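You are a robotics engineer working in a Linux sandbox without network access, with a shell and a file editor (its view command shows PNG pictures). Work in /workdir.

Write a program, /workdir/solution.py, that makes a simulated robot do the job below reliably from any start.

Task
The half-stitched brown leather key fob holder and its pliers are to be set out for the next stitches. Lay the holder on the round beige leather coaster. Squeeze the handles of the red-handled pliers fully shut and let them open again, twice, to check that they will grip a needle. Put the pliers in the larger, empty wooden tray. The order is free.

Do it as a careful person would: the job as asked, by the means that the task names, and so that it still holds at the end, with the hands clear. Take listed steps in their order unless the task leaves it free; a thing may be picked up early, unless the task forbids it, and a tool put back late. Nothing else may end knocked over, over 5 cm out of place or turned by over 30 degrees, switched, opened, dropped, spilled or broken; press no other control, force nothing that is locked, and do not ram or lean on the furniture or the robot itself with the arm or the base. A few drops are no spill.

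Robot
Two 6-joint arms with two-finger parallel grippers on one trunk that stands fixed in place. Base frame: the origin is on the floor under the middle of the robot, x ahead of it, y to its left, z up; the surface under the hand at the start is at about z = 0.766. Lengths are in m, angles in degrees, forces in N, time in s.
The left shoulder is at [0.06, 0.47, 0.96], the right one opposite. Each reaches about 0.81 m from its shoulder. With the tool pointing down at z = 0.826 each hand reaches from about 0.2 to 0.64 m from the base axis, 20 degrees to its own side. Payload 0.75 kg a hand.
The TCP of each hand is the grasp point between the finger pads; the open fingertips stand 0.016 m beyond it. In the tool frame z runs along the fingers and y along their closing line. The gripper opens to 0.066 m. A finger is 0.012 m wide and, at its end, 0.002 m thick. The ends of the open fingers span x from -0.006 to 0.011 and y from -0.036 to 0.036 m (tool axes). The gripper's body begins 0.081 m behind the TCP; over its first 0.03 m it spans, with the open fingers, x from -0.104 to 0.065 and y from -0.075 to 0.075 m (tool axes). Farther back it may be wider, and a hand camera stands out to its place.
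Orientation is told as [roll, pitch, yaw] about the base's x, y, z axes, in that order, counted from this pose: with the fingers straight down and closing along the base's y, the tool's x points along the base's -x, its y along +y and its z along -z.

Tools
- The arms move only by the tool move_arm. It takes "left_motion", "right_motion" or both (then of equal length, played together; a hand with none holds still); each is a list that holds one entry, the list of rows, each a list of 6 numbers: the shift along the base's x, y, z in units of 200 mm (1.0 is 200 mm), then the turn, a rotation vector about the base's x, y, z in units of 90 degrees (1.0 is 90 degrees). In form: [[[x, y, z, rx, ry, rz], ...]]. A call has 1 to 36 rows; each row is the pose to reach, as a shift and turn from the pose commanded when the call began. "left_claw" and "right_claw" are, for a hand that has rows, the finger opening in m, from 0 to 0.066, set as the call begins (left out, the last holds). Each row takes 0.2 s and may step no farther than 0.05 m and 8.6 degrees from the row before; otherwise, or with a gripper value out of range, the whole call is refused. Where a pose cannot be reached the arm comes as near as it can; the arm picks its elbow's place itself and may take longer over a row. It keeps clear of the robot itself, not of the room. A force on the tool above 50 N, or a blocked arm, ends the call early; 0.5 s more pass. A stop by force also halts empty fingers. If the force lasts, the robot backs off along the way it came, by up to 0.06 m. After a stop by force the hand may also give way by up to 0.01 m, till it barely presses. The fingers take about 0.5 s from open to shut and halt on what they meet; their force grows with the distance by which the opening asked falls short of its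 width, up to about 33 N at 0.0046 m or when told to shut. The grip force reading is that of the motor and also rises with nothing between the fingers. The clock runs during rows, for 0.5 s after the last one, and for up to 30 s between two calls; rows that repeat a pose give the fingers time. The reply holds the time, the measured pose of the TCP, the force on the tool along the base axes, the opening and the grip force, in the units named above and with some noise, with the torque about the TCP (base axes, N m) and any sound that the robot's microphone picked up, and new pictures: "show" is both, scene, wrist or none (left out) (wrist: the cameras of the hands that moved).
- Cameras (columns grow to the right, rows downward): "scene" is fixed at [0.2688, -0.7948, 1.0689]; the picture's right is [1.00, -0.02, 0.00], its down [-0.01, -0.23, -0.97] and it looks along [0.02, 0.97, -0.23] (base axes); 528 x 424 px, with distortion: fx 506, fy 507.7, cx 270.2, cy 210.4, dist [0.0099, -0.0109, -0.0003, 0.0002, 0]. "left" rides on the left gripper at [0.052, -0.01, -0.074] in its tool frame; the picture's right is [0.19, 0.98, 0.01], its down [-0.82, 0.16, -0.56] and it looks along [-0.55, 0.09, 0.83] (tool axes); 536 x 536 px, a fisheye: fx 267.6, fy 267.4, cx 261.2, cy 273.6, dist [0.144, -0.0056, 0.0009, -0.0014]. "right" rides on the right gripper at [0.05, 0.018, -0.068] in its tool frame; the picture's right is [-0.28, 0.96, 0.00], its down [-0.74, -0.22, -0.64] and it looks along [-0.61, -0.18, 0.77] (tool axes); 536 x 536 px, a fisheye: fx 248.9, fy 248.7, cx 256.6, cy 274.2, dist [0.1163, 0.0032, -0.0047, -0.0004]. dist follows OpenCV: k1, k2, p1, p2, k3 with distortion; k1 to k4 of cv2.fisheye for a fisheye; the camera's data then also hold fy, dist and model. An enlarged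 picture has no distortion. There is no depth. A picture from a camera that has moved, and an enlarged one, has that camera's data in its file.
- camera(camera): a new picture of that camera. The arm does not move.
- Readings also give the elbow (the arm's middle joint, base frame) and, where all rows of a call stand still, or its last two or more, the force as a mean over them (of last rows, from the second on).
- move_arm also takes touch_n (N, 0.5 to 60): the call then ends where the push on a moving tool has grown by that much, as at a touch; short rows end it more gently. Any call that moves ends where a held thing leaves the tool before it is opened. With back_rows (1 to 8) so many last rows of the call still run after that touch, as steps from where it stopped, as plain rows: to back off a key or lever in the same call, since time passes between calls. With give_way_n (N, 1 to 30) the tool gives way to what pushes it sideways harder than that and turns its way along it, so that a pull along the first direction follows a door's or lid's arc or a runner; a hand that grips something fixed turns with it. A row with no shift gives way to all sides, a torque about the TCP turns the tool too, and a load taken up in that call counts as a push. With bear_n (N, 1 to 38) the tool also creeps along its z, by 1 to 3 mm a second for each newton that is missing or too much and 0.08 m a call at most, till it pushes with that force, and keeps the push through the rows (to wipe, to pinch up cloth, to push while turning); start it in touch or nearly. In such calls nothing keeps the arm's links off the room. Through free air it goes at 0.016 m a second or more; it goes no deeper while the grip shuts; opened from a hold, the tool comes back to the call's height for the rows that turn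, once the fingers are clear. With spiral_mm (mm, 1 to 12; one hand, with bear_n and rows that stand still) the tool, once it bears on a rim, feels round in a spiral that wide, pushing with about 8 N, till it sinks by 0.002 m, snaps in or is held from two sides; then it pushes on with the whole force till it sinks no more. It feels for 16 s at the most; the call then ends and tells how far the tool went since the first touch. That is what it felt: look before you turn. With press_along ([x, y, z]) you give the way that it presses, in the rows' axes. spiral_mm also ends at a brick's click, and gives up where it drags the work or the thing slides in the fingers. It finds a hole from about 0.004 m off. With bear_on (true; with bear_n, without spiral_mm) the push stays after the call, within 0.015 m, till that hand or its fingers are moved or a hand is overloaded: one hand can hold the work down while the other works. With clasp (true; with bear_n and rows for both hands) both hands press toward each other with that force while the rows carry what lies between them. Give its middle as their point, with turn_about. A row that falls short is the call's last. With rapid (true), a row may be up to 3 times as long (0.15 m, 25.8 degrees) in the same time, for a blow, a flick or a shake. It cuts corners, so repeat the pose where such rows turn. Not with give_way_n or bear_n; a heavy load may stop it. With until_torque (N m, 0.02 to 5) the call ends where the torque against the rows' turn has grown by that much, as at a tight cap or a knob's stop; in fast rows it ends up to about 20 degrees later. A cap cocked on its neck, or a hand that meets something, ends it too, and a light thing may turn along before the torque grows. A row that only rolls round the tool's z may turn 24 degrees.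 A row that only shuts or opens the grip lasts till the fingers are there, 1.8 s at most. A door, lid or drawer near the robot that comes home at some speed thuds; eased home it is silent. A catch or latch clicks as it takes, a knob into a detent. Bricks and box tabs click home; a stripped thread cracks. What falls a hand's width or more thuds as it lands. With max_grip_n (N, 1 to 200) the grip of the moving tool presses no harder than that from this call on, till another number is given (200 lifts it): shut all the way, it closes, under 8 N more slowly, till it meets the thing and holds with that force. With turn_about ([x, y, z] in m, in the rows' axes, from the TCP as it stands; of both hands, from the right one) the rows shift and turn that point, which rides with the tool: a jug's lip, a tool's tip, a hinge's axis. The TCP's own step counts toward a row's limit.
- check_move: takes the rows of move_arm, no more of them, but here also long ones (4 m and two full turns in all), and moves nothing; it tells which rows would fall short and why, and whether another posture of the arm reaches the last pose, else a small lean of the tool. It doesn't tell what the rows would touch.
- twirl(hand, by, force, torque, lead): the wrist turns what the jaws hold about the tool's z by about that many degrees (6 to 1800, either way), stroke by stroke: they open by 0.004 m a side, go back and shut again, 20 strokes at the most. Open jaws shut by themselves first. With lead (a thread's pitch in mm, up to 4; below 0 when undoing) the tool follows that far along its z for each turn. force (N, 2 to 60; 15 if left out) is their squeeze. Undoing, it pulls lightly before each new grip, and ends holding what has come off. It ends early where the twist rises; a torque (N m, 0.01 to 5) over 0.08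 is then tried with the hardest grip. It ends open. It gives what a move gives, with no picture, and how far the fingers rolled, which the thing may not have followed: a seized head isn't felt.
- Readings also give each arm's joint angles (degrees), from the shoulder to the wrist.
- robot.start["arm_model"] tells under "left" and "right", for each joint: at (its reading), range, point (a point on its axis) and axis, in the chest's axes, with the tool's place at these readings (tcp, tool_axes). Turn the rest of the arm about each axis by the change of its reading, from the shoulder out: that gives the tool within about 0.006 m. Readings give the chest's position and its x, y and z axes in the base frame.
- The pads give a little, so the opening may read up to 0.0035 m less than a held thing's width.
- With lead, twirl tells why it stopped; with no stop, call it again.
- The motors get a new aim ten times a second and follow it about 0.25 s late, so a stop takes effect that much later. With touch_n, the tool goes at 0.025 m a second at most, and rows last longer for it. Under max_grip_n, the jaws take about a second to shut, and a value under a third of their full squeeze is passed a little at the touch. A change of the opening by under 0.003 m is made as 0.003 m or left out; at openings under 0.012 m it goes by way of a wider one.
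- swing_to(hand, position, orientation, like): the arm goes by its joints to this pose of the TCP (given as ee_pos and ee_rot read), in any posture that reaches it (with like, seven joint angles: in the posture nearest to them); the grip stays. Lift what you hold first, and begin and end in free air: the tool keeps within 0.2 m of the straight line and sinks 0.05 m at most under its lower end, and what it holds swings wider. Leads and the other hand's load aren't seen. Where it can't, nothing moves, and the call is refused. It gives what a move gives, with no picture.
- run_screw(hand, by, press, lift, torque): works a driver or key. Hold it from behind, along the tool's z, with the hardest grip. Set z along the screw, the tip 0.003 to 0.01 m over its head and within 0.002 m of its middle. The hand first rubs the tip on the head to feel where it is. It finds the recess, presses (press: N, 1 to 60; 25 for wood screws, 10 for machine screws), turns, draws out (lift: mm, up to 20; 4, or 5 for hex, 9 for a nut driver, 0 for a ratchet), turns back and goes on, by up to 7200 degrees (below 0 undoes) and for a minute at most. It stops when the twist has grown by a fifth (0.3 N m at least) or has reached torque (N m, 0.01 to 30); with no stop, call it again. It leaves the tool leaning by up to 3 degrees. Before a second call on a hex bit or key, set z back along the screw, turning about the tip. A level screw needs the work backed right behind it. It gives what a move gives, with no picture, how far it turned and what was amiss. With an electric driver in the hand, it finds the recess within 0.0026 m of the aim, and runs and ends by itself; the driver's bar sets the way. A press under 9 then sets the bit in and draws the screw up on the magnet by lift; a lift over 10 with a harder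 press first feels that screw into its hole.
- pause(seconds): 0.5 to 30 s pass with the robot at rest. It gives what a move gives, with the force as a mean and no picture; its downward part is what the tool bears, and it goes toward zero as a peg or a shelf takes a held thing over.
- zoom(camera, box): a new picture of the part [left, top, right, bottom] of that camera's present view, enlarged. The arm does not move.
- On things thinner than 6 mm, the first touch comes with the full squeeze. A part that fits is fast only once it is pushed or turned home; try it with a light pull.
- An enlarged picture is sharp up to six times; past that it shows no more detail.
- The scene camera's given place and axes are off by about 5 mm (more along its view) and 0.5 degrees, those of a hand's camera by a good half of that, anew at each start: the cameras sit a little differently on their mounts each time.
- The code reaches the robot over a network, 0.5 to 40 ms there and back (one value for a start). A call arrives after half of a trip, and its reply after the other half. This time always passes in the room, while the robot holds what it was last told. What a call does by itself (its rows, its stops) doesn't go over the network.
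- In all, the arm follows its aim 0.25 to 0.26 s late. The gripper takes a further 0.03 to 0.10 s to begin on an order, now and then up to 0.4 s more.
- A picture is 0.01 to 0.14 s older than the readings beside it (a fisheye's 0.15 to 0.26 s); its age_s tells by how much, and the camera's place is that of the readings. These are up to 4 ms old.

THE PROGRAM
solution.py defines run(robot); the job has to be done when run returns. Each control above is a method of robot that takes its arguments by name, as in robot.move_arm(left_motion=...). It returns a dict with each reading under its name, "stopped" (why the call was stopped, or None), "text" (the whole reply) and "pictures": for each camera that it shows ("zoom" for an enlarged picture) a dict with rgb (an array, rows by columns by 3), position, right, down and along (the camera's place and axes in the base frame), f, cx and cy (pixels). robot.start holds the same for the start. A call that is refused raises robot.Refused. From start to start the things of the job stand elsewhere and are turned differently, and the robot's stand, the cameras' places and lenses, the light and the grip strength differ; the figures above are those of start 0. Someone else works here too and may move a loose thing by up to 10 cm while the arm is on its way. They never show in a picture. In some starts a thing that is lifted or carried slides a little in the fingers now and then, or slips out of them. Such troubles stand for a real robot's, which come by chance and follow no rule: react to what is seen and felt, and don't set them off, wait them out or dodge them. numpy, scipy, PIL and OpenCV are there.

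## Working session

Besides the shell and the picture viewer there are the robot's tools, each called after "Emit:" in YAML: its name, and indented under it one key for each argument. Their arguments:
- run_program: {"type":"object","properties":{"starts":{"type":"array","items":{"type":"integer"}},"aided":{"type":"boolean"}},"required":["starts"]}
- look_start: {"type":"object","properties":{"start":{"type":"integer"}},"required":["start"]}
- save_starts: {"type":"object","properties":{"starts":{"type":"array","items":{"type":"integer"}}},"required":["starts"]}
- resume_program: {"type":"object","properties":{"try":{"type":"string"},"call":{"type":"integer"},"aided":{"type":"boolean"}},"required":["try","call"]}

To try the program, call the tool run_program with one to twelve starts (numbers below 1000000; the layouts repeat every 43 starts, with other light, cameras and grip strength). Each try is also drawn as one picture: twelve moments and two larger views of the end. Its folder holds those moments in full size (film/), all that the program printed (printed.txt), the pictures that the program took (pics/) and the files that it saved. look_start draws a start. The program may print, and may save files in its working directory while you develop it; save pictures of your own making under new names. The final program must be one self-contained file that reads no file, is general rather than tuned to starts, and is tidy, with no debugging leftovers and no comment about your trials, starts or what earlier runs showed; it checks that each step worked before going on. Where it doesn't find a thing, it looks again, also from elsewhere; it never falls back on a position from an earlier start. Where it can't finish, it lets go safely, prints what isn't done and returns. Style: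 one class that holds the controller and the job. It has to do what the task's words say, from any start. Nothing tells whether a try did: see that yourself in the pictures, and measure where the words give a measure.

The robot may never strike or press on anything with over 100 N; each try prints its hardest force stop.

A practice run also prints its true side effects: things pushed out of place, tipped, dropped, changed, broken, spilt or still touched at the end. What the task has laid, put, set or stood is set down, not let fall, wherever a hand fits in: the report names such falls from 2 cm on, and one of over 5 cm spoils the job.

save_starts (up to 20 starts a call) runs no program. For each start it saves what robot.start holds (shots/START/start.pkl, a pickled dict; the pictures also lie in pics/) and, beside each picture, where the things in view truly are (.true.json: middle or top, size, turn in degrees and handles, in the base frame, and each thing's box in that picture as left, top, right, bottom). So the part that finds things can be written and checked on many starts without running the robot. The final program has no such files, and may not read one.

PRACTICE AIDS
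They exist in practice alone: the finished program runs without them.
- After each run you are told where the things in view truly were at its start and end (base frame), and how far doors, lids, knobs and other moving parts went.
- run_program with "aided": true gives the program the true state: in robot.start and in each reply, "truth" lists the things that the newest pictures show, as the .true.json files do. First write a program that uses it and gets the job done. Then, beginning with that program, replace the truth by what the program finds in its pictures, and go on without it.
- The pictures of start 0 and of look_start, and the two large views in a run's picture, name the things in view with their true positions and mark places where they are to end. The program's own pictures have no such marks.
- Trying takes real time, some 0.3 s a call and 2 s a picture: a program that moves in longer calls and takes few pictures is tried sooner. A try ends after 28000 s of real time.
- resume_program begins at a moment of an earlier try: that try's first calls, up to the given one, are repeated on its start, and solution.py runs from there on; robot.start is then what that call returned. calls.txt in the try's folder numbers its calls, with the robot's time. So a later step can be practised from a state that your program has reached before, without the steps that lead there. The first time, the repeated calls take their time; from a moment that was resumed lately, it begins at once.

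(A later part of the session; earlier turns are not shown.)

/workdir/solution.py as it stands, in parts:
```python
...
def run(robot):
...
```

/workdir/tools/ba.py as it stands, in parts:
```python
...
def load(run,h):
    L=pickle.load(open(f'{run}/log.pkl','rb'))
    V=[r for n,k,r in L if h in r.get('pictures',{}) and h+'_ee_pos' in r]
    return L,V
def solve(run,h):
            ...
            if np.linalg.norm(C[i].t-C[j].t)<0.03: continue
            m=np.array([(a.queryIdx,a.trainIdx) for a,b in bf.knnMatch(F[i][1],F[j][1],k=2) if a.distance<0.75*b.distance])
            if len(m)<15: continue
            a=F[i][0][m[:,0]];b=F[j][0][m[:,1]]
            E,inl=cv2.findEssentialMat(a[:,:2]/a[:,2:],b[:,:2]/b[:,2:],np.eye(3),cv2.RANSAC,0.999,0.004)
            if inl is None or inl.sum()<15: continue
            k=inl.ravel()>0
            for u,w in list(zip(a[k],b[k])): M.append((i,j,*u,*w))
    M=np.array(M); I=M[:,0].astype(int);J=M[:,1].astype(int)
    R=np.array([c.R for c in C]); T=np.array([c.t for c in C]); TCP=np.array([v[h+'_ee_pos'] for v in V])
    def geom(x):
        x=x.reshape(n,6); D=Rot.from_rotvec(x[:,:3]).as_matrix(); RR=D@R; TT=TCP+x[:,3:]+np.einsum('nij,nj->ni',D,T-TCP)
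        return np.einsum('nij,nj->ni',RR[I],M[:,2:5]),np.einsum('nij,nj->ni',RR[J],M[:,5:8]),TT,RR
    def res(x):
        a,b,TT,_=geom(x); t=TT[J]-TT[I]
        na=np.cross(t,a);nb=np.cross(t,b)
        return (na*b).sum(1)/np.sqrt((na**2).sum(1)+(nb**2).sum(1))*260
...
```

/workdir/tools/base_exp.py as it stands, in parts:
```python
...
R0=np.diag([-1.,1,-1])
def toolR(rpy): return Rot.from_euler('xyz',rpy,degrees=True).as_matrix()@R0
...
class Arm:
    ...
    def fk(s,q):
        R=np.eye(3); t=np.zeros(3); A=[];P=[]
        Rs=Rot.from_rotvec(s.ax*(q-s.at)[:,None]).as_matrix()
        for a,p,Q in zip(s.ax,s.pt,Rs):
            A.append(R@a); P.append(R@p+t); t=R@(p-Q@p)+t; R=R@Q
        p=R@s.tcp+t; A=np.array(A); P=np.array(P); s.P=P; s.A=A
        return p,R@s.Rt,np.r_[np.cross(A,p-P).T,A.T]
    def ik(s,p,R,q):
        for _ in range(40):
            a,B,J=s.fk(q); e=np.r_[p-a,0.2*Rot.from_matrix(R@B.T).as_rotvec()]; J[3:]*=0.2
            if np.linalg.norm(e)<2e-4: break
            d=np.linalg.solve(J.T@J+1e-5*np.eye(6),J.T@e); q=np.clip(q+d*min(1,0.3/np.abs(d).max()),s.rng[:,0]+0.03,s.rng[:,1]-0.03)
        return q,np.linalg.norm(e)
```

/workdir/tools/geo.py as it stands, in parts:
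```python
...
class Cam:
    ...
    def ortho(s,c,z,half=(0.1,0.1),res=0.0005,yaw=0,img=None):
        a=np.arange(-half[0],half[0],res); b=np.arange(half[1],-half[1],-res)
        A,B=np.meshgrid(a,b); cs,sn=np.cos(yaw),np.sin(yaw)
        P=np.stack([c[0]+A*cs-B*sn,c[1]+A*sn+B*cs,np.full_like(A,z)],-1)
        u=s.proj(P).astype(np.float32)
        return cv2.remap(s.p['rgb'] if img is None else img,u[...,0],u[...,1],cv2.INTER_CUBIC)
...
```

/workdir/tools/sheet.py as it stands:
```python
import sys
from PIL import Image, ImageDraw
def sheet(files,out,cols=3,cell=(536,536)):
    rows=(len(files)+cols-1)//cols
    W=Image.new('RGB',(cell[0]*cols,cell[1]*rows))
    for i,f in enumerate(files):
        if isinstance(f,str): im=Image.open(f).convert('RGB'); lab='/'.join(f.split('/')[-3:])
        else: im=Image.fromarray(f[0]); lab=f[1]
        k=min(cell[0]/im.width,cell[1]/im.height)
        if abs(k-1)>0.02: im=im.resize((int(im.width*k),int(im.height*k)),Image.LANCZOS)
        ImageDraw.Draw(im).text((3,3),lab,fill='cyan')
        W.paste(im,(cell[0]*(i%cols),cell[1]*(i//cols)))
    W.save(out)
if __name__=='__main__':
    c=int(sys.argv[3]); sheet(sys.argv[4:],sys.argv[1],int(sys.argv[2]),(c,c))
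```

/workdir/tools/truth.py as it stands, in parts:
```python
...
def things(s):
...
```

```bash
cd /workdir && sed -i "s|    M=np.array(M); I=|    pickle.dump(np.array(M),open(f'{run}/m_{h}.pkl','wb'))\n    M=np.array(M); I=|" tools/ba.py && export OMP_NUM_THREADS=1 OPENBLAS_NUM_THREADS=1 && (for s in 7 1; do python3 tools/ba.py runs/003_start$s; done & for s in 10 14; do python3 tools/ba.py runs/003_start$s; done; wait)
cat > tools/ba2.py <<'EOF'
from ba import *
def fit(run,h,mode,sel=None):
    L,V=load(run,h); M=pickle.load(open(f'{run}/m_{h}.pkl','rb'))
    if sel is not None: M=M[np.isin(M[:,0],sel)&np.isin(M[:,1],sel)]
    I=M[:,0].astype(int);J=M[:,1].astype(int)
    arm=Arm(L[0][2],h); C=[Cam(v['pictures'][h]) for v in V]; n=len(V)
    R=np.array([c.R for c in C]); T=np.array([c.t for c in C]); TCP=np.array([v[h+'_ee_pos'] for v in V])
    Q=[np.radians(np.array(v[h+'_joint angles'])[arm.I]) for v in V]; JQ=[];TAU=[]
    for q in Q:
        p,Rr,Jq=arm.fk(q); JQ.append(Jq); P=np.r_[arm.P,[p]]
        com=(P[1:]+P[:-1])/2; m=np.array([0,0.8,0.35,0.4,0.1,0.6])
        TAU.append([sum(m[k]*np.cross(com[k]-P[j],[0,0,-9.8])@arm.A[j] for k in range(j,6)) for j in range(6)])
    JQ=np.array(JQ);TAU=np.array(TAU)
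    z=[q for q in L[0][2]['truth'] if q['name']=='leather key fob holder'][0]['foot_top_z'][0]
    def poses(x):
        dq=x[:6]+TAU*x[12:18]; e=np.einsum('nij,nj->ni',JQ,dq)
        D=Rot.from_rotvec(e[:,3:]).as_matrix()
        RR=D@R@Rot.from_rotvec(x[6:9]).as_matrix(); TT=TCP+e[:,:3]+np.einsum('nij,nj->ni',D,T-TCP+R@x[9:12])
        return RR,TT,e
    def res(x):
        RR,TT,_=poses(x); a=np.einsum('nij,nj->ni',RR[I],M[:,2:5]);b=np.einsum('nij,nj->ni',RR[J],M[:,5:8]); t=TT[J]-TT[I]
        na=np.cross(t,a);nb=np.cross(t,b)
        r1=(na*b).sum(1)/np.sqrt((na**2).sum(1)+(nb**2).sum(1))*260
        P=TT[I]+a*((z+x[18]-TT[I][:,2])/np.minimum(a[:,2],-0.01))[:,None]; u=P-TT[J]; u/=np.linalg.norm(u,axis=1)[:,None]
        r2=(np.cross(u,b)*nb).sum(1)/np.linalg.norm(nb,axis=1)*180
        return np.r_[r1,r2]
    x=np.zeros(19); pr=1/np.r_[[0.05]*6,[0.005]*3,[0.003]*3,[0.01 if mode else 1e-7]*6,0.05]
    for it in range(30):
        r=res(x); sc=np.r_[np.full(len(M),max(0.4,20*0.6**it)),np.full(len(M),max(0.6,40*0.7**it))]; w=1/(1+(r/sc)**2)/np.maximum(1,sc)
        Jm=np.array([(res(x+1e-6*e)-r)/1e-6 for e in np.eye(19)]).T*w[:,None]
        x-=np.linalg.solve(Jm.T@Jm+np.diag(pr**2),Jm.T@(r*w)+pr**2*x)
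    r=res(x); RR,TT,e=poses(x)
    print(run[-7:],h[0],mode,'med',np.median(abs(r[:len(M)])).round(2),'pl',(abs(r[len(M):])<0.6).mean().round(2),'dq',np.degrees(x[:6]),'cam',np.degrees(x[6:9]).round(1),(x[9:12]*1000).round(1),'c',np.degrees(x[13:17]),'dz',round(x[18]*1000,1),'e',(e[-9,:3]*1000).round(1),np.degrees(e[-9,3:]))
    return RR,TT,V,z+x[18],L
if __name__=='__main__':
  for s in (7,1,10,14):
    for h in('left','right'):
        for mode in (0,1): fit(f'runs/003_start{s}',h,mode)
        fit(f'runs/003_start{s}',h,0,[0,1,2,3,4,5,6])
EOF
python3 tools/ba2.py
```

```text
runs/003_start10 left 4557 med 0.17 plane mm,deg 0.1 [0.06 0.09] 1857
runs/003_start10 right 4707 med 0.17 plane mm,deg -5.1000000000000005 [0.38 0.15] 2442
runs/003_start7 left 7066 med 0.21 plane mm,deg 4.2 [ 1.83 -0.51] 2796
runs/003_start7 right 9439 med 0.16 plane mm,deg -4.3 [-0.15 -0.25] 4703
runs/003_start14 left 6190 med 0.22 plane mm,deg 7.5 [0.31 0.24] 2378
runs/003_start14 right 10079 med 0.16 plane mm,deg 0.4 [-1.43 -0.51] 4934
runs/003_start1 left 5843 med 0.15 plane mm,deg 4.2 [-1.71  0.21] 2686
runs/003_start1 right 7046 med 0.15 plane mm,deg -4.0 [1.01 0.26] 3637
_start7 l 0 med 0.29 pl 0.31 dq [ 0.51  0.9  -0.66  0.78  2.8   0.63] cam [ 0.2 -0.1 -0. ] [1.1 1.6 1.6] c [ 0. -0.  0. -0.] dz -1.9 e [-10.4   1.9  -4.8] [1.98 2.41 0.34]
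_start7 l 1 med 0.29 pl 0.32 dq [ 0.84  0.88 -0.84  0.78  2.8   0.62] cam [ 0.2 -0.1 -0. ] [1.1 1.8 1.3] c [ 0.    0.07  0.08 -0.14] dz -1.5 e [-12.9   0.2  -4.9] [2.   2.42 0.  ]
_start7 l 0 med 0.22 pl 0.35 dq [ 0.43  0.45 -0.59  0.92  2.95  0.44] cam [ 0.3 -0.1 -0.1] [1.4 2.  2.4] c [ 0. -0.  0. -0.] dz 0.6 e [-10.4   2.3  -1.2] [1.72 2.39 0.28]
_start7 r 0 med 0.2 pl 0.4 dq [ 0.07  0.19 -0.08 -2.08 -1.05  0.23] cam [ 0.5 -0.   0. ] [-0.9  4.1 -2.5] c [-0. -0.  0. -0.] dz -0.4 e [ 7.3 -0.7 -1.3] [-0.44 -2.17  0.38]
_start7 r 1 med 0.2 pl 0.41 dq [-0.34  0.21  0.09 -2.08 -0.98  0.2 ] cam [ 0.5 -0.   0. ] [-1.   4.2 -2.8] c [-0.   -0.07  0.23  0.04] dz 0.2 e [10.4 -2.9 -1.1] [-0.45 -2.16  0.  ]
_start7 r 0 med 0.16 pl 0.44 dq [ 0.51  0.11 -0.15 -2.05 -0.97  0.2 ] cam [0.5 0.1 0. ] [ 0.6  1.8 -0.1] c [-0. -0.  0.  0.] dz -2.8 e [ 4.2  1.8 -0.2] [-0.37 -2.19  0.84]
_start1 l 0 med 0.21 pl 0.5 dq [ 2.55  0.39 -0.32 -3.65 -1.97  0.47] cam [-0.1 -0.1 -0.3] [0.6 1.6 7.5] c [ 0.  0.  0. -0.] dz -0.1 e [ -3.5 -12.7  -1.7] [ 0.62 -4.06 -1.87]
_start1 l 1 med 0.19 pl 0.5 dq [ 1.99  0.33 -0.99 -3.68 -1.96  0.44] cam [-0.  -0.1 -0.2] [0.4 1.5 7.8] c [ 0.01  0.19  1.01 -0.25] dz -0.2 e [ 0.7 -9.7 -1.7] [ 0.63 -4.09 -1.34]
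_start1 l 0 med 0.17 pl 0.4 dq [ 1.82  0.5  -0.33 -3.67 -2.25  0.48] cam [0.2 0.  0. ] [-0.6  0.9  2.2] c [-0. -0.  0. -0.] dz 1.7 e [ 2.5 -9.6 -2.6] [ 0.48 -4.18 -1.13]
_start1 r 0 med 0.26 pl 0.51 dq [ 3.05 -0.01 -0.24 -0.97  1.4  -2.43] cam [-0.4 -0.  -0. ] [ 2.3  0.7 -3.5] c [-0. -0.  0. -0.] dz -0.4 e [-21.9  11.2   1.3] [-1.51 -0.11  5.41]
_start1 r 1 med 0.26 pl 0.52 dq [ 1.41  0.53  1.39 -0.92  1.37 -2.52] cam [-0.5 -0.  -0. ] [ 2.3 -0.  -2.7] c [-0.04 -0.53  0.4   0.9 ] dz -2.7 e [-9.7  3.  -0.4] [-1.57 -0.01  3.86]
_start1 r 0 med 0.28 pl 0.4 dq [-0.17 -0.3  -1.57 -0.86  3.23 -2.18] cam [ 0.   0.1 -0. ] [ 3.   1.4 -6. ] c [ 0. -0.  0.  0.] dz 13.4 e [-0.3 -8.  10.9] [-1.61  0.11  1.94]
start10 l 0 med 0.2 pl 0.44 dq [ 1.94  0.22  0.12 -1.38 -0.39  1.11] cam [0.3 0.1 0.1] [1.4 2.5 1. ] c [-0.  0.  0. -0.] dz -2.1 e [-9.6 -8.7 -2.6] [ 0.77 -1.12 -0.67]
start10 l 1 med 0.2 pl 0.44 dq [ 2.93  0.33 -0.61 -1.37 -0.34  1.09] cam [0.3 0.1 0.1] [1.4 2.5 0.8] c [-0.01  0.18  0.06 -0.26] dz -2.0 e [-16.7 -14.2  -2.6] [ 0.77 -1.12 -1.68]
start10 l 0 med 0.16 pl 0.39 dq [ 0.26 -0.06  0.11 -1.33 -0.21  1.11] cam [0.3 0.1 0. ] [1.1 0.4 2. ] c [ 0. -0.  0. -0.] dz -1.6 e [ 2.1  1.1 -0.1] [ 0.67 -1.14  1.01]
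start10 r 0 med 0.21 pl 0.54 dq [ 1.99  0.18  0.6   1.24 -0.56 -0.9 ] cam [-0.1  0.2  0.1] [ 2.7  3.9 -3.2] c [-0.  0. -0.  0.] dz -3.7 e [-17.7  13.6  -4.8] [0.56 1.13 3.02]
start10 r 1 med 0.21 pl 0.54 dq [ 0.96  0.18  0.94  1.24 -0.62 -0.89] cam [-0.1  0.2  0.1] [ 2.6  3.3 -2.4] c [-0.   -0.09  0.02  0.28] dz -4.8 e [-10.2   8.1  -4.9] [0.58 1.11 1.98]
start10 r 0 med 0.17 pl 0.45 dq [ 1.08  0.35  0.59  1.14 -0.61 -0.8 ] cam [0.1 0.2 0.1] [ 3.1  2.1 -2.1] c [-0.  0.  0.  0.] dz -6.6 e [-10.6   8.7  -6.3] [0.41 1.12 2.  ]
start14 l 0 med 0.26 pl 0.39 dq [ 3.4   0.64 -0.53  0.38  0.4   2.62] cam [ 0.1 -0.3 -0.3] [ 1.6 -1.1  7.5] c [-0. -0. -0.  0.] dz -1.5 e [-25.6 -19.5  -3.2] [ 0.16  0.61 -0.69]
start14 l 1 med 0.25 pl 0.4 dq [3.42 0.65 0.07 0.39 0.47 2.65] cam [ 0.  -0.3 -0.3] [ 1.7 -1.1  7.4] c [-0.   -0.2  -0.08  0.23] dz -1.1 e [-25.7 -19.7  -2.7] [ 0.15  0.62 -0.67]
start14 l 0 med 0.22 pl 0.46 dq [ 0.54  0.43 -0.39  0.37  0.24  2.63] cam [ 0.2 -0.2 -0.2] [3.5 2.1 5. ] c [-0. -0.  0. -0.] dz 3.2 e [-4.7 -4.1 -2. ] [-0.01  0.47  2.18]
start14 r 0 med 0.2 pl 0.52 dq [ 0.69  0.5  -0.67 -1.   -2.4  -0.59] cam [ 0.2 -0.   0.1] [-1.3  1.6  4.2] c [ 0. -0.  0. -0.] dz -0.6 e [ 4.2 10.5 -1. ] [ 1.48 -2.31  1.5 ]
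start14 r 1 med 0.19 pl 0.52 dq [ 0.67  0.49 -0.57 -0.99 -2.35 -0.64] cam [ 0.2 -0.   0.1] [-1.3  2.   3.7] c [ 0.   -0.04  0.21 -0.05] dz 0.3 e [ 4.3 10.5 -0.8] [ 1.48 -2.3   1.54]
start14 r 0 med 0.14 pl 0.5 dq [ 2.    0.52 -0.91 -0.92 -2.19 -0.67] cam [ 0.3 -0.  -0. ] [-0.7  2.1  4.7] c [-0. -0.  0. -0.] dz 0.7 e [-5.3 18.   0. ] [ 1.53 -2.26  2.89]
```

```bash
cd /workdir && export OMP_NUM_THREADS=1 && cat > tools/shape.py <<'EOF'
import sys; sys.argv=sys.argv[:1]
from ba2 import *
import ba2, os
from sheet import sheet
run='runs/002_start3'; h='right'
if not os.path.exists(f'{run}/m_{h}.pkl'): solve(run,h)
RR,TT,V,z,L=fit(run,h,0)
Z=[];last=None
for n,k,r in L:
    for i,v in enumerate(V):
        if v is r: last=i
    if n.startswith('zoom'):
        Z.append(Cam(r['pictures']['zoom'],RR[last],TT[last]) if k['camera']==h else Cam(r['pictures']['zoom']))
        print(len(Z)-1,n,k['camera'])
pickle.dump((Z,z),open('view/Z3.pkl','wb'))
EOF
sed -i 's/pr=1\/np.r_\[\[0.05\]\*6/pr=1\/np.r_[[1e-5,0.003,0.003],[0.05]*3/' tools/ba2.py
python3 tools/shape.py
cat > tools/shape2.py <<'EOF'
from geo import *
from sheet import sheet
Z,z=pickle.load(open('view/Z3.pkl','rb'))
def grid(im,half,res):
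    im=im.copy()
    for v in np.arange(-0.1,0.1001,0.01):
        x=int(round((v+half[0])/res)); y=int(round((half[1]-v)/res)); c=(0,255,255) if abs(v)<1e-6 else (0,160,160)
        if 0<=x<im.shape[1]: im[::3,x]=c
        if 0<=y<im.shape[0]: im[y,::3]=c
    return im
ims=[]
half=(0.055,0.04);res=0.00014
for i in (6,7):
    for dz in (0.007,0.022): ims.append((grid(Z[i].ortho([0.571,0.031],z+dz,half,res,np.radians(38)),half,res),f'{i} {dz}'))
half=(0.08,0.058);res=0.0002
pv=np.array([0.429,-0.001]);a=np.radians(35-5.5); c=pv-0.03*np.array([np.cos(a),np.sin(a)])
for i in (3,4): ims.append((grid(Z[i].ortho(c,z+0.0043,half,res,a),half,res),f'{i}'))
sheet(ims,'view/a.png',2,(790,575))
EOF
python3 tools/shape2.py
```

```text
runs/002_start3 right 1251 med 0.18 plane mm,deg -2.9 [ 1.9  -1.67] 235
_start3 r 0 med 0.61 pl 0.13 dq [-0.    0.18  0.03  1.69 -2.33 -1.5 ] cam [0.2 0.1 0.1] [0.6 0.9 0.8] c [ 0. -0.  0. -0.] dz 3.4 e [ 2.   9.8 -1.7] [ 2.68 -0.41  1.3 ]
0 zoom:holder scene
1 zoom:pliers scene
2 zoom:pl right
3 zoom:pl right
4 zoom:pl right
5 zoom:pl scene
6 zoom:ho right
7 zoom:ho right
8 zoom:ho right
9 zoom:ho scene
10 zoom:ho right
11 zoom:ho right
```

View /workdir/view/a.png

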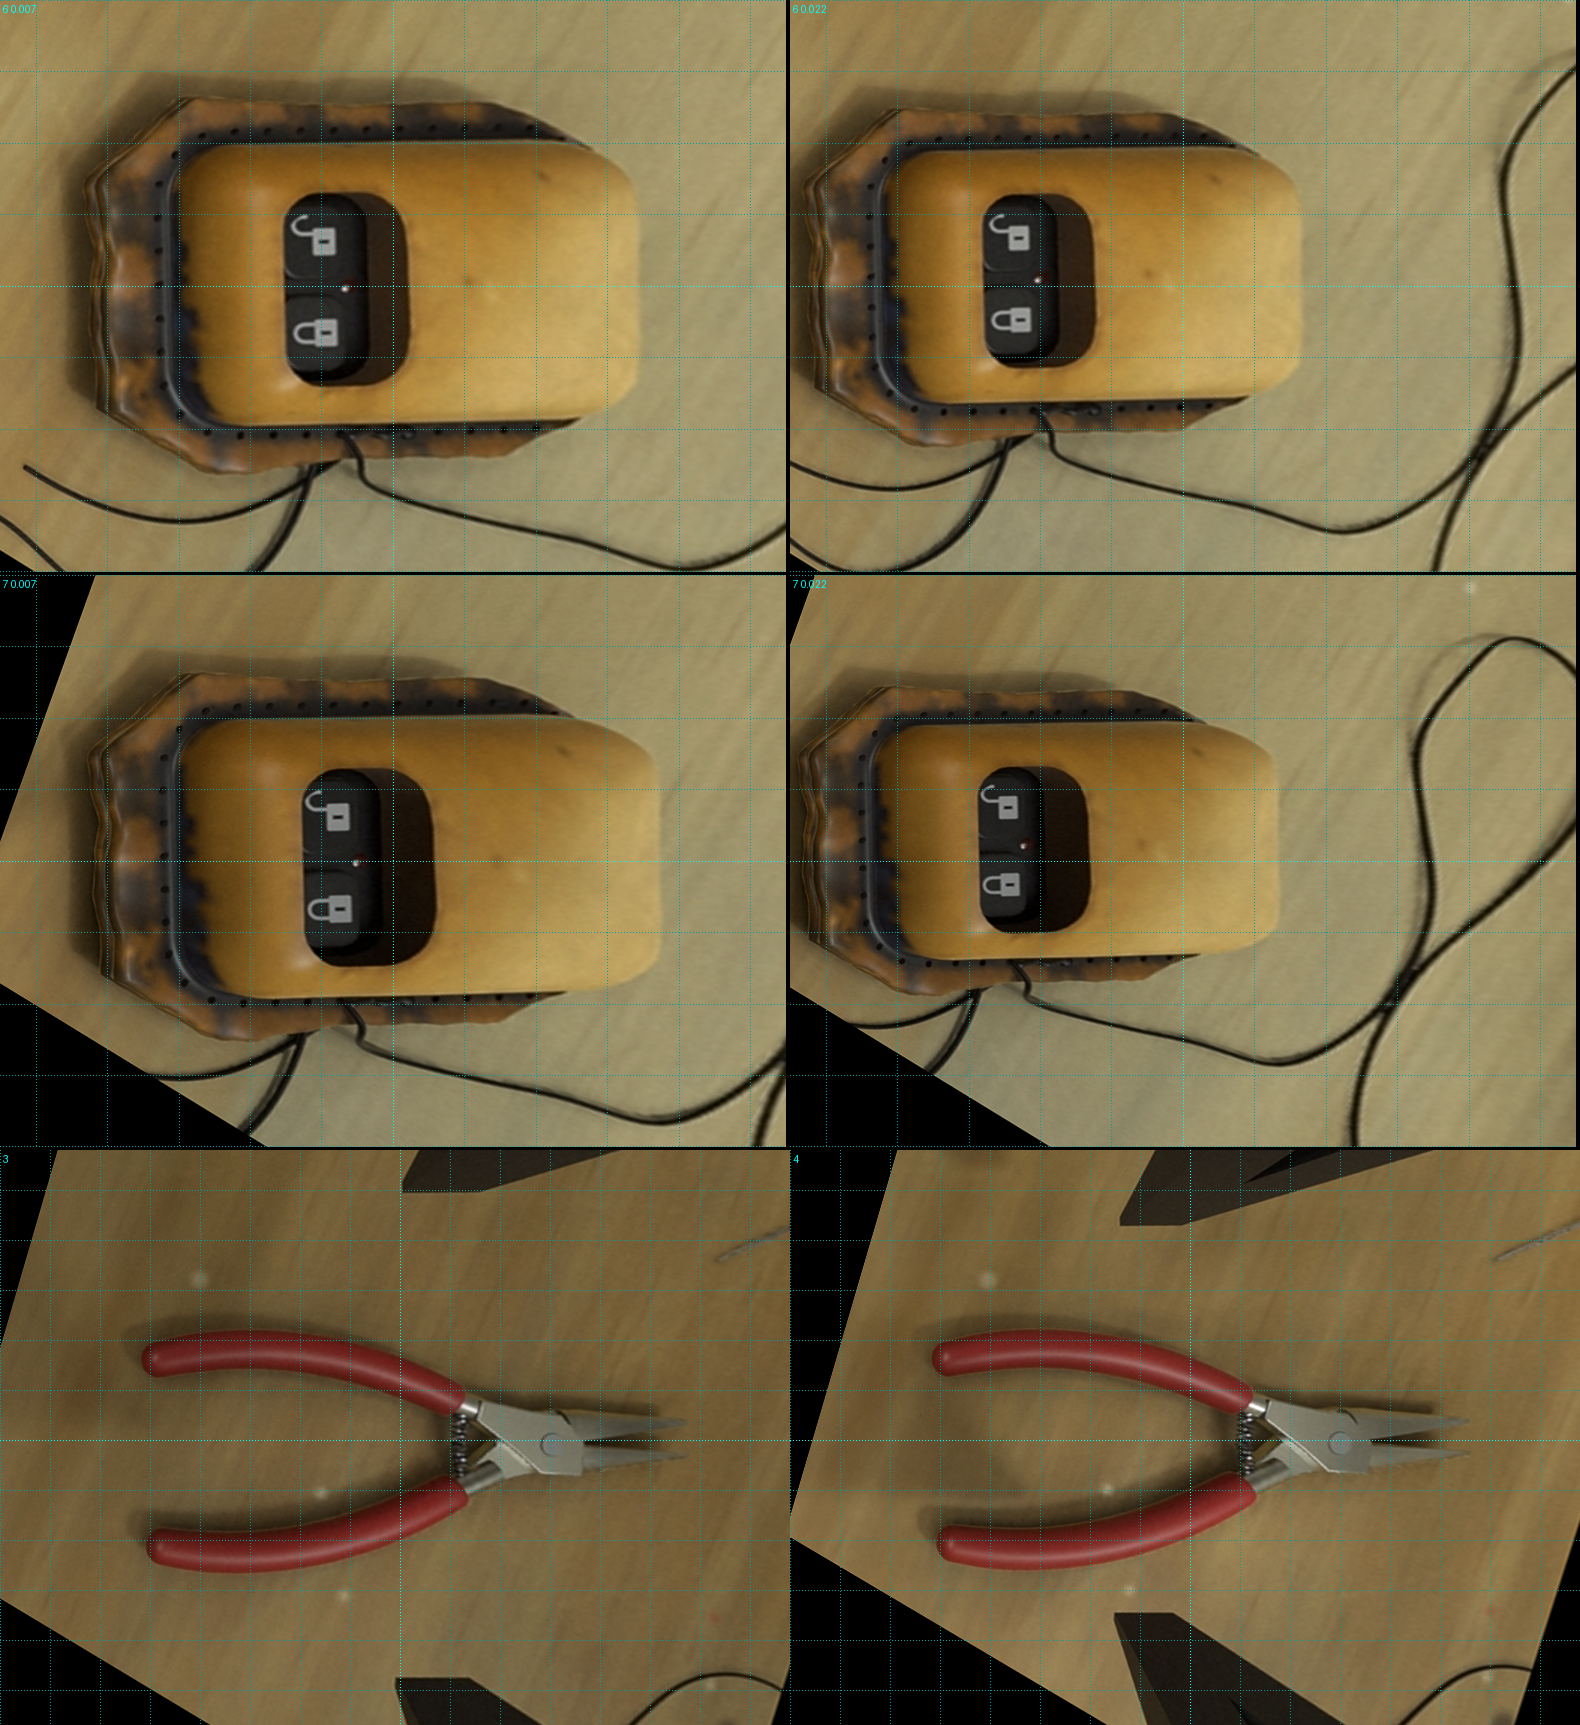

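```bash
cd /workdir && export OMP_NUM_THREADS=1 && cat > tools/fric.py <<'EOF'
from geo import *
from base_exp import Arm
np.set_printoptions(suppress=True,linewidth=220,precision=2)
for s in (1,7,10,14):
    L=pickle.load(open(f'runs/003_start{s}/log.pkl','rb')); st=L[0][2]
    for h in('left','right'):
        arm=Arm(st,h); p=np.array(st[h+'_ee_pos']); R=toolR(st[h+'_ee_rot']); q0=np.radians(np.array(st[h+'_joint angles'])[arm.I]); D=[];E=[];Q=[]
        for n,k,r in L[1:]:
            if k and h+'_motion' in k:
                row=np.array(k[h+'_motion'][0][-1]); qm=np.radians(np.array(r[h+'_joint angles'])[arm.I])
                f=lambda t:(p+row[:3]*0.2*t,Rot.from_rotvec(row[3:]*np.pi/2*t).as_matrix()@R)
                qa,_=arm.ik(*f(0.6),qm); p,R=f(1); qc,e=arm.ik(p,R,qm)
                D.append(np.degrees(qc-qa));E.append(np.degrees(qc-qm));Q.append(np.degrees(qm))
        D=np.array(D);E=np.array(E)
        print(s,h,' | '.join(f'{np.mean(E[D[:,j]>.5,j]):.2f}/{np.std(E[D[:,j]>.5,j]):.2f} {np.mean(E[D[:,j]<-.5,j]):.2f}/{np.std(E[D[:,j]<-.5,j]):.2f}' for j in range(6)))
EOF
python3 tools/fric.py 2>/dev/null
cat > tools/reach.py <<'EOF'
from geo import *
from truth import things
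np.set_printoptions(suppress=True,linewidth=220,precision=2)
def slack(W,sh):
    d=W-sh; r=np.hypot(d[...,0],d[...,1]); zz=d[...,2]; L=np.hypot(r,zz)
    a=np.degrees(np.arctan2(r,zz)-np.arccos(np.clip((L**2+0.3059**2-0.09)/(2*L*0.3059),-1,1)))-11.31
    return (L<0.602)&(a<68.5)
dl,ro,pi=np.meshgrid(np.arange(-40,41,2.),np.arange(-30,31,1.),np.arange(0,51,5.),indexing='ij'); dl,ro,pi=dl.ravel(),ro.ravel(),pi.ravel()
for s in range(20):
    T=things(s); H=T['leather key fob holder']; C=T['leather coaster blank']; out=f"{s} sz {H['size'][0]}"
    for h,sg in(('L',1),('R',-1)):
      sh=np.array([0.06,0.47*sg,0.96])
      for turn in ((0,-90) if sg>0 else (0,)):
        R=(Rot.from_euler('ZXY',np.c_[H['yaw']+180+turn+dl,ro,-pi],degrees=True)).as_matrix()@R0
        P=np.array([*H['centre'][:2],H['foot_top_z'][0]+0.008])-0.016*R[:,:,2]
        ok=slack(P-0.1997*R[:,:,2],sh); cost=np.where(ok,(dl/15)**2+(ro/8)**2+(pi/60)**2,1e9); i=cost.argmin()
        out+=f" | {h}{turn} "+(f"d{dl[i]:4.0f} r{ro[i]:4.0f} p{pi[i]:3.0f}" if ok.any() else '      --       ')
    pp=[p for p in range(0,56,5) if slack(np.array([np.hypot(C['centre'][0]-.06,C['centre'][1]+.47)-0.2157*np.sin(np.radians(p)),0,C['centre'][2]+0.01+0.2157*np.cos(np.radians(p))]),np.array([0,0,0.96]))]
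    print(out,'| R coaster pitch',pp[:1])
EOF
python3 tools/reach.py
```

```text
1 left 0.10/0.22 -0.06/0.16 | 0.33/0.89 -1.52/0.51 | 0.15/0.92 -0.99/1.23 | -0.17/0.37 -0.96/0.00 | 0.32/1.03 -0.10/0.99 | 0.20/0.36 -0.03/0.13
1 right 0.38/0.13 0.40/0.18 | 0.48/1.13 -1.36/0.73 | 1.01/1.29 0.32/1.80 | -0.73/0.52 -1.96/0.00 | -0.86/1.48 -0.95/1.00 | 0.71/0.77 0.36/0.36
7 left 0.06/0.22 0.08/0.26 | 0.59/0.46 -1.40/0.67 | 0.40/0.78 -0.51/0.94 | -0.01/0.39 -1.85/0.22 | -0.15/0.99 -0.43/0.79 | 0.38/0.85 0.31/0.48
7 right 0.41/0.17 0.26/0.17 | 1.00/0.55 -1.29/0.53 | 0.00/0.82 -1.37/1.13 | -0.41/0.26 -2.34/0.10 | 0.27/1.10 -0.35/0.72 | 0.76/0.94 0.63/0.50
10 left 0.40/0.13 0.34/0.27 | 0.30/1.05 -1.44/0.48 | 0.80/0.93 0.15/1.80 | -0.85/0.56 -2.01/0.00 | -0.71/1.43 -0.73/0.84 | 0.42/0.69 0.34/0.51
10 right 0.09/0.06 -0.08/0.21 | 0.45/0.61 -1.17/0.54 | -0.06/0.72 -1.28/1.16 | -0.09/0.33 -0.73/0.00 | 0.42/0.85 -0.05/0.79 | 0.21/0.24 -0.09/0.19
14 left 0.23/0.14 0.22/0.12 | 0.30/0.67 -1.48/0.70 | 0.43/0.71 0.08/1.29 | -0.66/0.74 -2.18/0.38 | -0.31/0.95 -0.49/0.68 | 0.72/0.87 0.54/0.45
14 right 0.17/0.16 0.02/0.40 | 0.93/0.40 -1.45/0.74 | 0.21/1.02 -0.81/1.09 | -0.74/0.74 -2.23/0.22 | -0.16/1.04 -0.37/0.86 | 0.63/0.92 0.34/0.67
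0 sz 0.079 | L0 d -10 r  -5 p 35 | L-90 d   0 r   0 p 20 | R0       --        | R coaster pitch []
1 sz 0.089 | L0 d -10 r  -3 p 50 | L-90 d   2 r   1 p 40 | R0       --        | R coaster pitch []
2 sz 0.08 | L0 d -18 r  -6 p 45 | L-90 d   0 r   0 p 25 | R0       --        | R coaster pitch []
3 sz 0.077 | L0 d -22 r  -8 p 40 | L-90 d   0 r   0 p 25 | R0 d   0 r   0 p 40 | R coaster pitch [35]
4 sz 0.077 | L0       --        | L-90       --        | R0 d   0 r   0 p 20 | R coaster pitch [30]
5 sz 0.088 | L0 d  -8 r  -2 p 45 | L-90 d   0 r   0 p 25 | R0       --        | R coaster pitch []
6 sz 0.086 | L0 d -20 r  -6 p 50 | L-90 d   0 r   0 p 30 | R0 d   0 r   0 p 35 | R coaster pitch [55]
7 sz 0.077 | L0 d  -8 r  -9 p 20 | L-90 d   0 r   0 p 15 | R0 d   0 r   0 p 20 | R coaster pitch [15]
8 sz 0.087 | L0 d -14 r  -2 p 50 | L-90 d   0 r   0 p 30 | R0       --        | R coaster pitch []
9 sz 0.077 | L0 d -36 r -10 p 50 | L-90 d   2 r   1 p 35 | R0 d   0 r   0 p 20 | R coaster pitch [0]
10 sz 0.088 | L0       --        | L-90       --        | R0 d   0 r   0 p 30 | R coaster pitch [15]
11 sz 0.077 | L0       --        | L-90       --        | R0 d   0 r   0 p  0 | R coaster pitch [5]
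12 sz 0.087 | L0 d -40 r -15 p 50 | L-90 d   0 r   0 p 45 | R0 d   0 r   0 p 20 | R coaster pitch [15]
13 sz 0.077 | L0 d -40 r -16 p 45 | L-90 d   0 r   0 p 40 | R0 d   0 r   0 p 30 | R coaster pitch [20]
14 sz 0.078 | L0 d -18 r  -6 p 35 | L-90 d   0 r   0 p 20 | R0       --        | R coaster pitch [35]
15 sz 0.088 | L0 d -14 r  -3 p 50 | L-90 d   0 r   0 p 30 | R0       --        | R coaster pitch []
16 sz 0.076 | L0 d  -6 r  -3 p 20 | L-90 d   0 r   0 p 10 | R0 d   0 r   0 p 40 | R coaster pitch [50]
17 sz 0.078 | L0 d -40 r -14 p 45 | L-90 d   0 r   0 p 40 | R0 d   0 r   0 p 15 | R coaster pitch [10]
18 sz 0.08 | L0 d -40 r -12 p 50 | L-90 d   0 r   0 p 40 | R0 d   0 r   0 p 15 | R coaster pitch [20]
19 sz 0.08 | L0 d -20 r  -7 p 40 | L-90 d   0 r   0 p 25 | R0       --        | R coaster pitch [50]
```

```bash
cd /workdir && export OMP_NUM_THREADS=1 && cat > tools/shape3.py <<'EOF'
from geo import *
from sheet import sheet
def grid(im,half,res):
    im=im.copy()
    for v in np.arange(-0.1,0.1001,0.01):
        x=int(round((v+half[0])/res)); y=int(round((half[1]-v)/res)); c=(0,255,255) if abs(v)<1e-6 else (0,160,160)
        if 0<=x<im.shape[1]: im[::3,x]=c
        if 0<=y<im.shape[0]: im[y,::3]=c
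    return im
ims=[]
for run in ('003_start7','003_start14','002_start3'):
    L=pickle.load(open(f'runs/{run}/log.pkl','rb')); H=[t for t in L[0][2]['truth'] if t['name']=='leather key fob holder'][0]
    c=Cam(L[1][2]['pictures']['zoom']); s=H['size'][0]/0.08
    half=(0.06,0.04);res=0.00016
    for dz in (0.007,0.023):
        ims.append((grid(c.ortho(H['centre'],H['foot_top_z'][0]+dz*s,np.array(half)*s,res*s,np.radians(H['yaw']+180)),half,res),f'{run} {dz}'))
sheet(ims,'view/a.png',2,(750,500))
EOF
python3 tools/shape3.py; python3 -c "
import pickle
L=pickle.load(open('/workdir/runs/002_start3/log.pkl','rb'))
T={t['name']:t for n,k,r in L for t in r.get('truth',[])}
for k in T:
    if 'fob' in k or 'tail' in k: print(T[k])
print(list(T))
"
```

```text
{'name': 'leather key fob holder', 'centre': [0.571, 0.031, 0.765], 'size': [0.077, 0.057, 0.022], 'yaw': -142.0, 'tilt': 0, 'foot_top_z': [0.754, 0.776]}
{'name': 'car key fob unlock button', 'centre': [0.556, 0.027, 0.769], 'handles': [[0.556, 0.027, 0.771]], 'moves': 'slides', 'axis': [0.0, 0.0, -1.0], 'now': -0.0, 'shut_open': [0.0, 0.001]}
{'name': 'car key fob lock button', 'centre': [0.563, 0.017, 0.769], 'handles': [[0.563, 0.017, 0.771]], 'moves': 'slides', 'axis': [0.0, 0.0, -1.0], 'now': -0.0, 'shut_open': [0.0, 0.001]}
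{'name': 'car key fob', 'centre': [0.573, 0.033, 0.763], 'size': [0.053, 0.033, 0.013], 'yaw': -142.0, 'tilt': 0, 'foot_top_z': [0.756, 0.769]}
{'name': 'thread tail', 'centre': [0.576, -0.006, 0.755], 'corners': [[0.59, 0.015, 0.756], [0.59, 0.018, 0.757], [0.552, -0.019, 0.755], [0.552, -0.019, 0.755]], 'top_z': 0.757}
['leather key fob holder', 'leather coaster blank', 'pliers handle', 'needle-nose pliers', 'finished work tray', 'thread burner button', 'spare harness needle', 'thread burner', 'broken needle point', 'lid', 'waxed thread', 'clamp screw', 'opened needle packet', 'bone folder', 'car key fob unlock button', 'clamp jaw', 'saddle tan dye bottle', 'thread spool', 'harness needle', 'car key fob lock button', 'car key fob', 'thread tail', 'ballpoint pen', 'pen cap']
```

View /workdir/view/a.png

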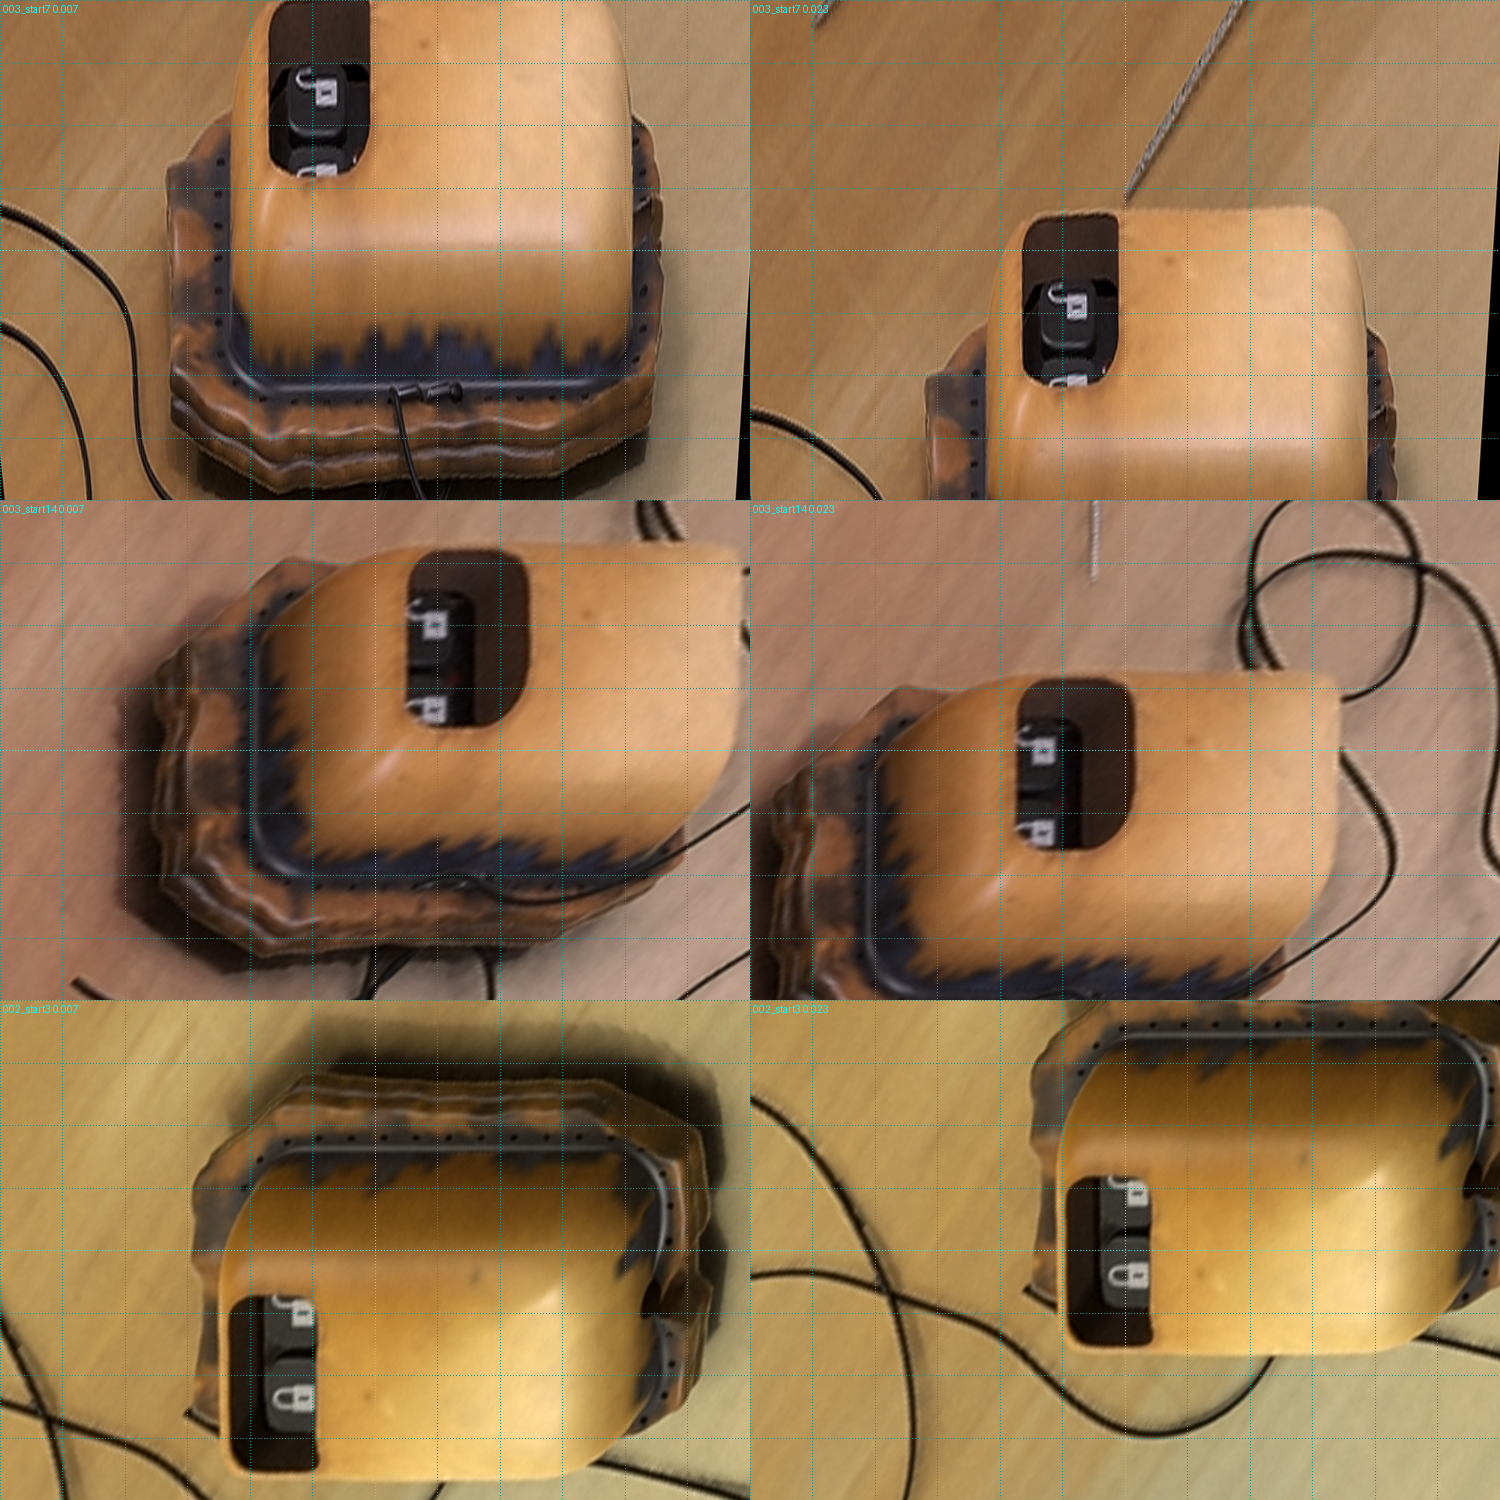

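```bash
cd /workdir && export OMP_NUM_THREADS=1 && cat > tools/fric2.py <<'EOF'
from geo import *
from base_exp import Arm
np.set_printoptions(suppress=True,linewidth=220,precision=2)
im=np.full((900,1500,3),255,np.uint8); cols=[(255,0,0),(0,160,0),(0,0,255),(200,0,200),(0,170,170),(160,120,0),(0,0,0),(255,128,0)]; ci=0
for s in (1,7,10,14):
    L=pickle.load(open(f'runs/003_start{s}/log.pkl','rb')); st=L[0][2]
    for h in('left','right'):
        arm=Arm(st,h); p=np.array(st[h+'_ee_pos']); R=toolR(st[h+'_ee_rot']); E=[];TAU=[]
        for n,k,r in L[1:]:
            if k and h+'_motion' in k:
                row=np.array(k[h+'_motion'][0][-1]); qm=np.radians(np.array(r[h+'_joint angles'])[arm.I])
                f=lambda t:(p+row[:3]*0.2*t,Rot.from_rotvec(row[3:]*np.pi/2*t).as_matrix()@R)
                p,R=f(1); qc,e=arm.ik(p,R,qm)
                E.append(np.degrees(qc-qm)); TAU.append(-arm.fk(qm)[2].T@np.r_[r[h+'_contact_force'],r[h+'_wrist_torque']])
        E=np.array(E);TAU=np.array(TAU)
        print(s,h,'tau lo',np.percentile(TAU,10,axis=0),'hi',np.percentile(TAU,90,axis=0),'deg/Nm',np.array([np.polyfit(np.diff(TAU[:,j]),np.diff(E[:,j]),1)[0] for j in range(6)]))
        for j in range(6):
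            ox,oy=250+500*(j%3),225+450*(j//3); sx=30 if j<3 else 250
            cv2.line(im,(ox-230,oy),(ox+230,oy),(180,)*3);cv2.line(im,(ox,oy-200),(ox,oy+200),(180,)*3)
            for t,e in zip(TAU[:,j],E[:,j]): cv2.circle(im,(int(ox+t*sx),int(oy-e*60)),2,cols[ci],-1)
        ci+=1
cv2.imwrite('view/a.png',cv2.resize(im,None,fx=.75,fy=.75,interpolation=cv2.INTER_AREA))
EOF
python3 tools/fric2.py
```

```text
1 left tau lo [-0.81 -3.75 -6.86 -0.2  -4.82 -0.05] hi [0.44 3.57 6.03 0.2  4.48 0.05] deg/Nm [ 0.08  0.03  0.08  1.11 -0.02  0.93]
1 right tau lo [-0.32 -3.94 -7.01 -0.13 -4.74 -0.04] hi [0.32 3.18 5.61 0.13 3.69 0.06] deg/Nm [-0.19  0.05 -0.01  2.73  0.05 -3.46]
7 left tau lo [-0.5  -3.64 -5.7  -0.1  -3.46 -0.04] hi [0.66 3.1  5.59 0.23 4.58 0.07] deg/Nm [-0.06  0.14  0.08  1.21  0.01 -3.43]
7 right tau lo [-0.36 -3.7  -7.03 -0.21 -4.53 -0.04] hi [0.38 3.29 6.08 0.19 4.11 0.04] deg/Nm [ 0.34  0.04  0.14 -0.62 -0.09 -3.52]
10 left tau lo [-0.44 -2.87 -6.04 -0.13 -4.84 -0.03] hi [0.44 2.81 4.46 0.18 3.13 0.06] deg/Nm [-0.12 -0.04  0.    1.39  0.03 -1.88]
10 right tau lo [-0.42 -3.53 -6.65 -0.1  -5.02 -0.04] hi [0.29 2.72 4.61 0.07 3.   0.05] deg/Nm [ 0.11 -0.06  0.11  0.45 -0.06  1.12]
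14 left tau lo [-0.72 -3.9  -6.52 -0.16 -4.22 -0.04] hi [0.34 3.21 5.64 0.14 3.84 0.05] deg/Nm [-0.16  0.13 -0.02  0.86  0.05 -6.85]
14 right tau lo [-0.38 -3.33 -5.26 -0.16 -3.76 -0.05] hi [0.4  2.87 4.44 0.18 2.99 0.07] deg/Nm [ 0.1   0.15  0.1   0.29 -0.03 -3.67]
```

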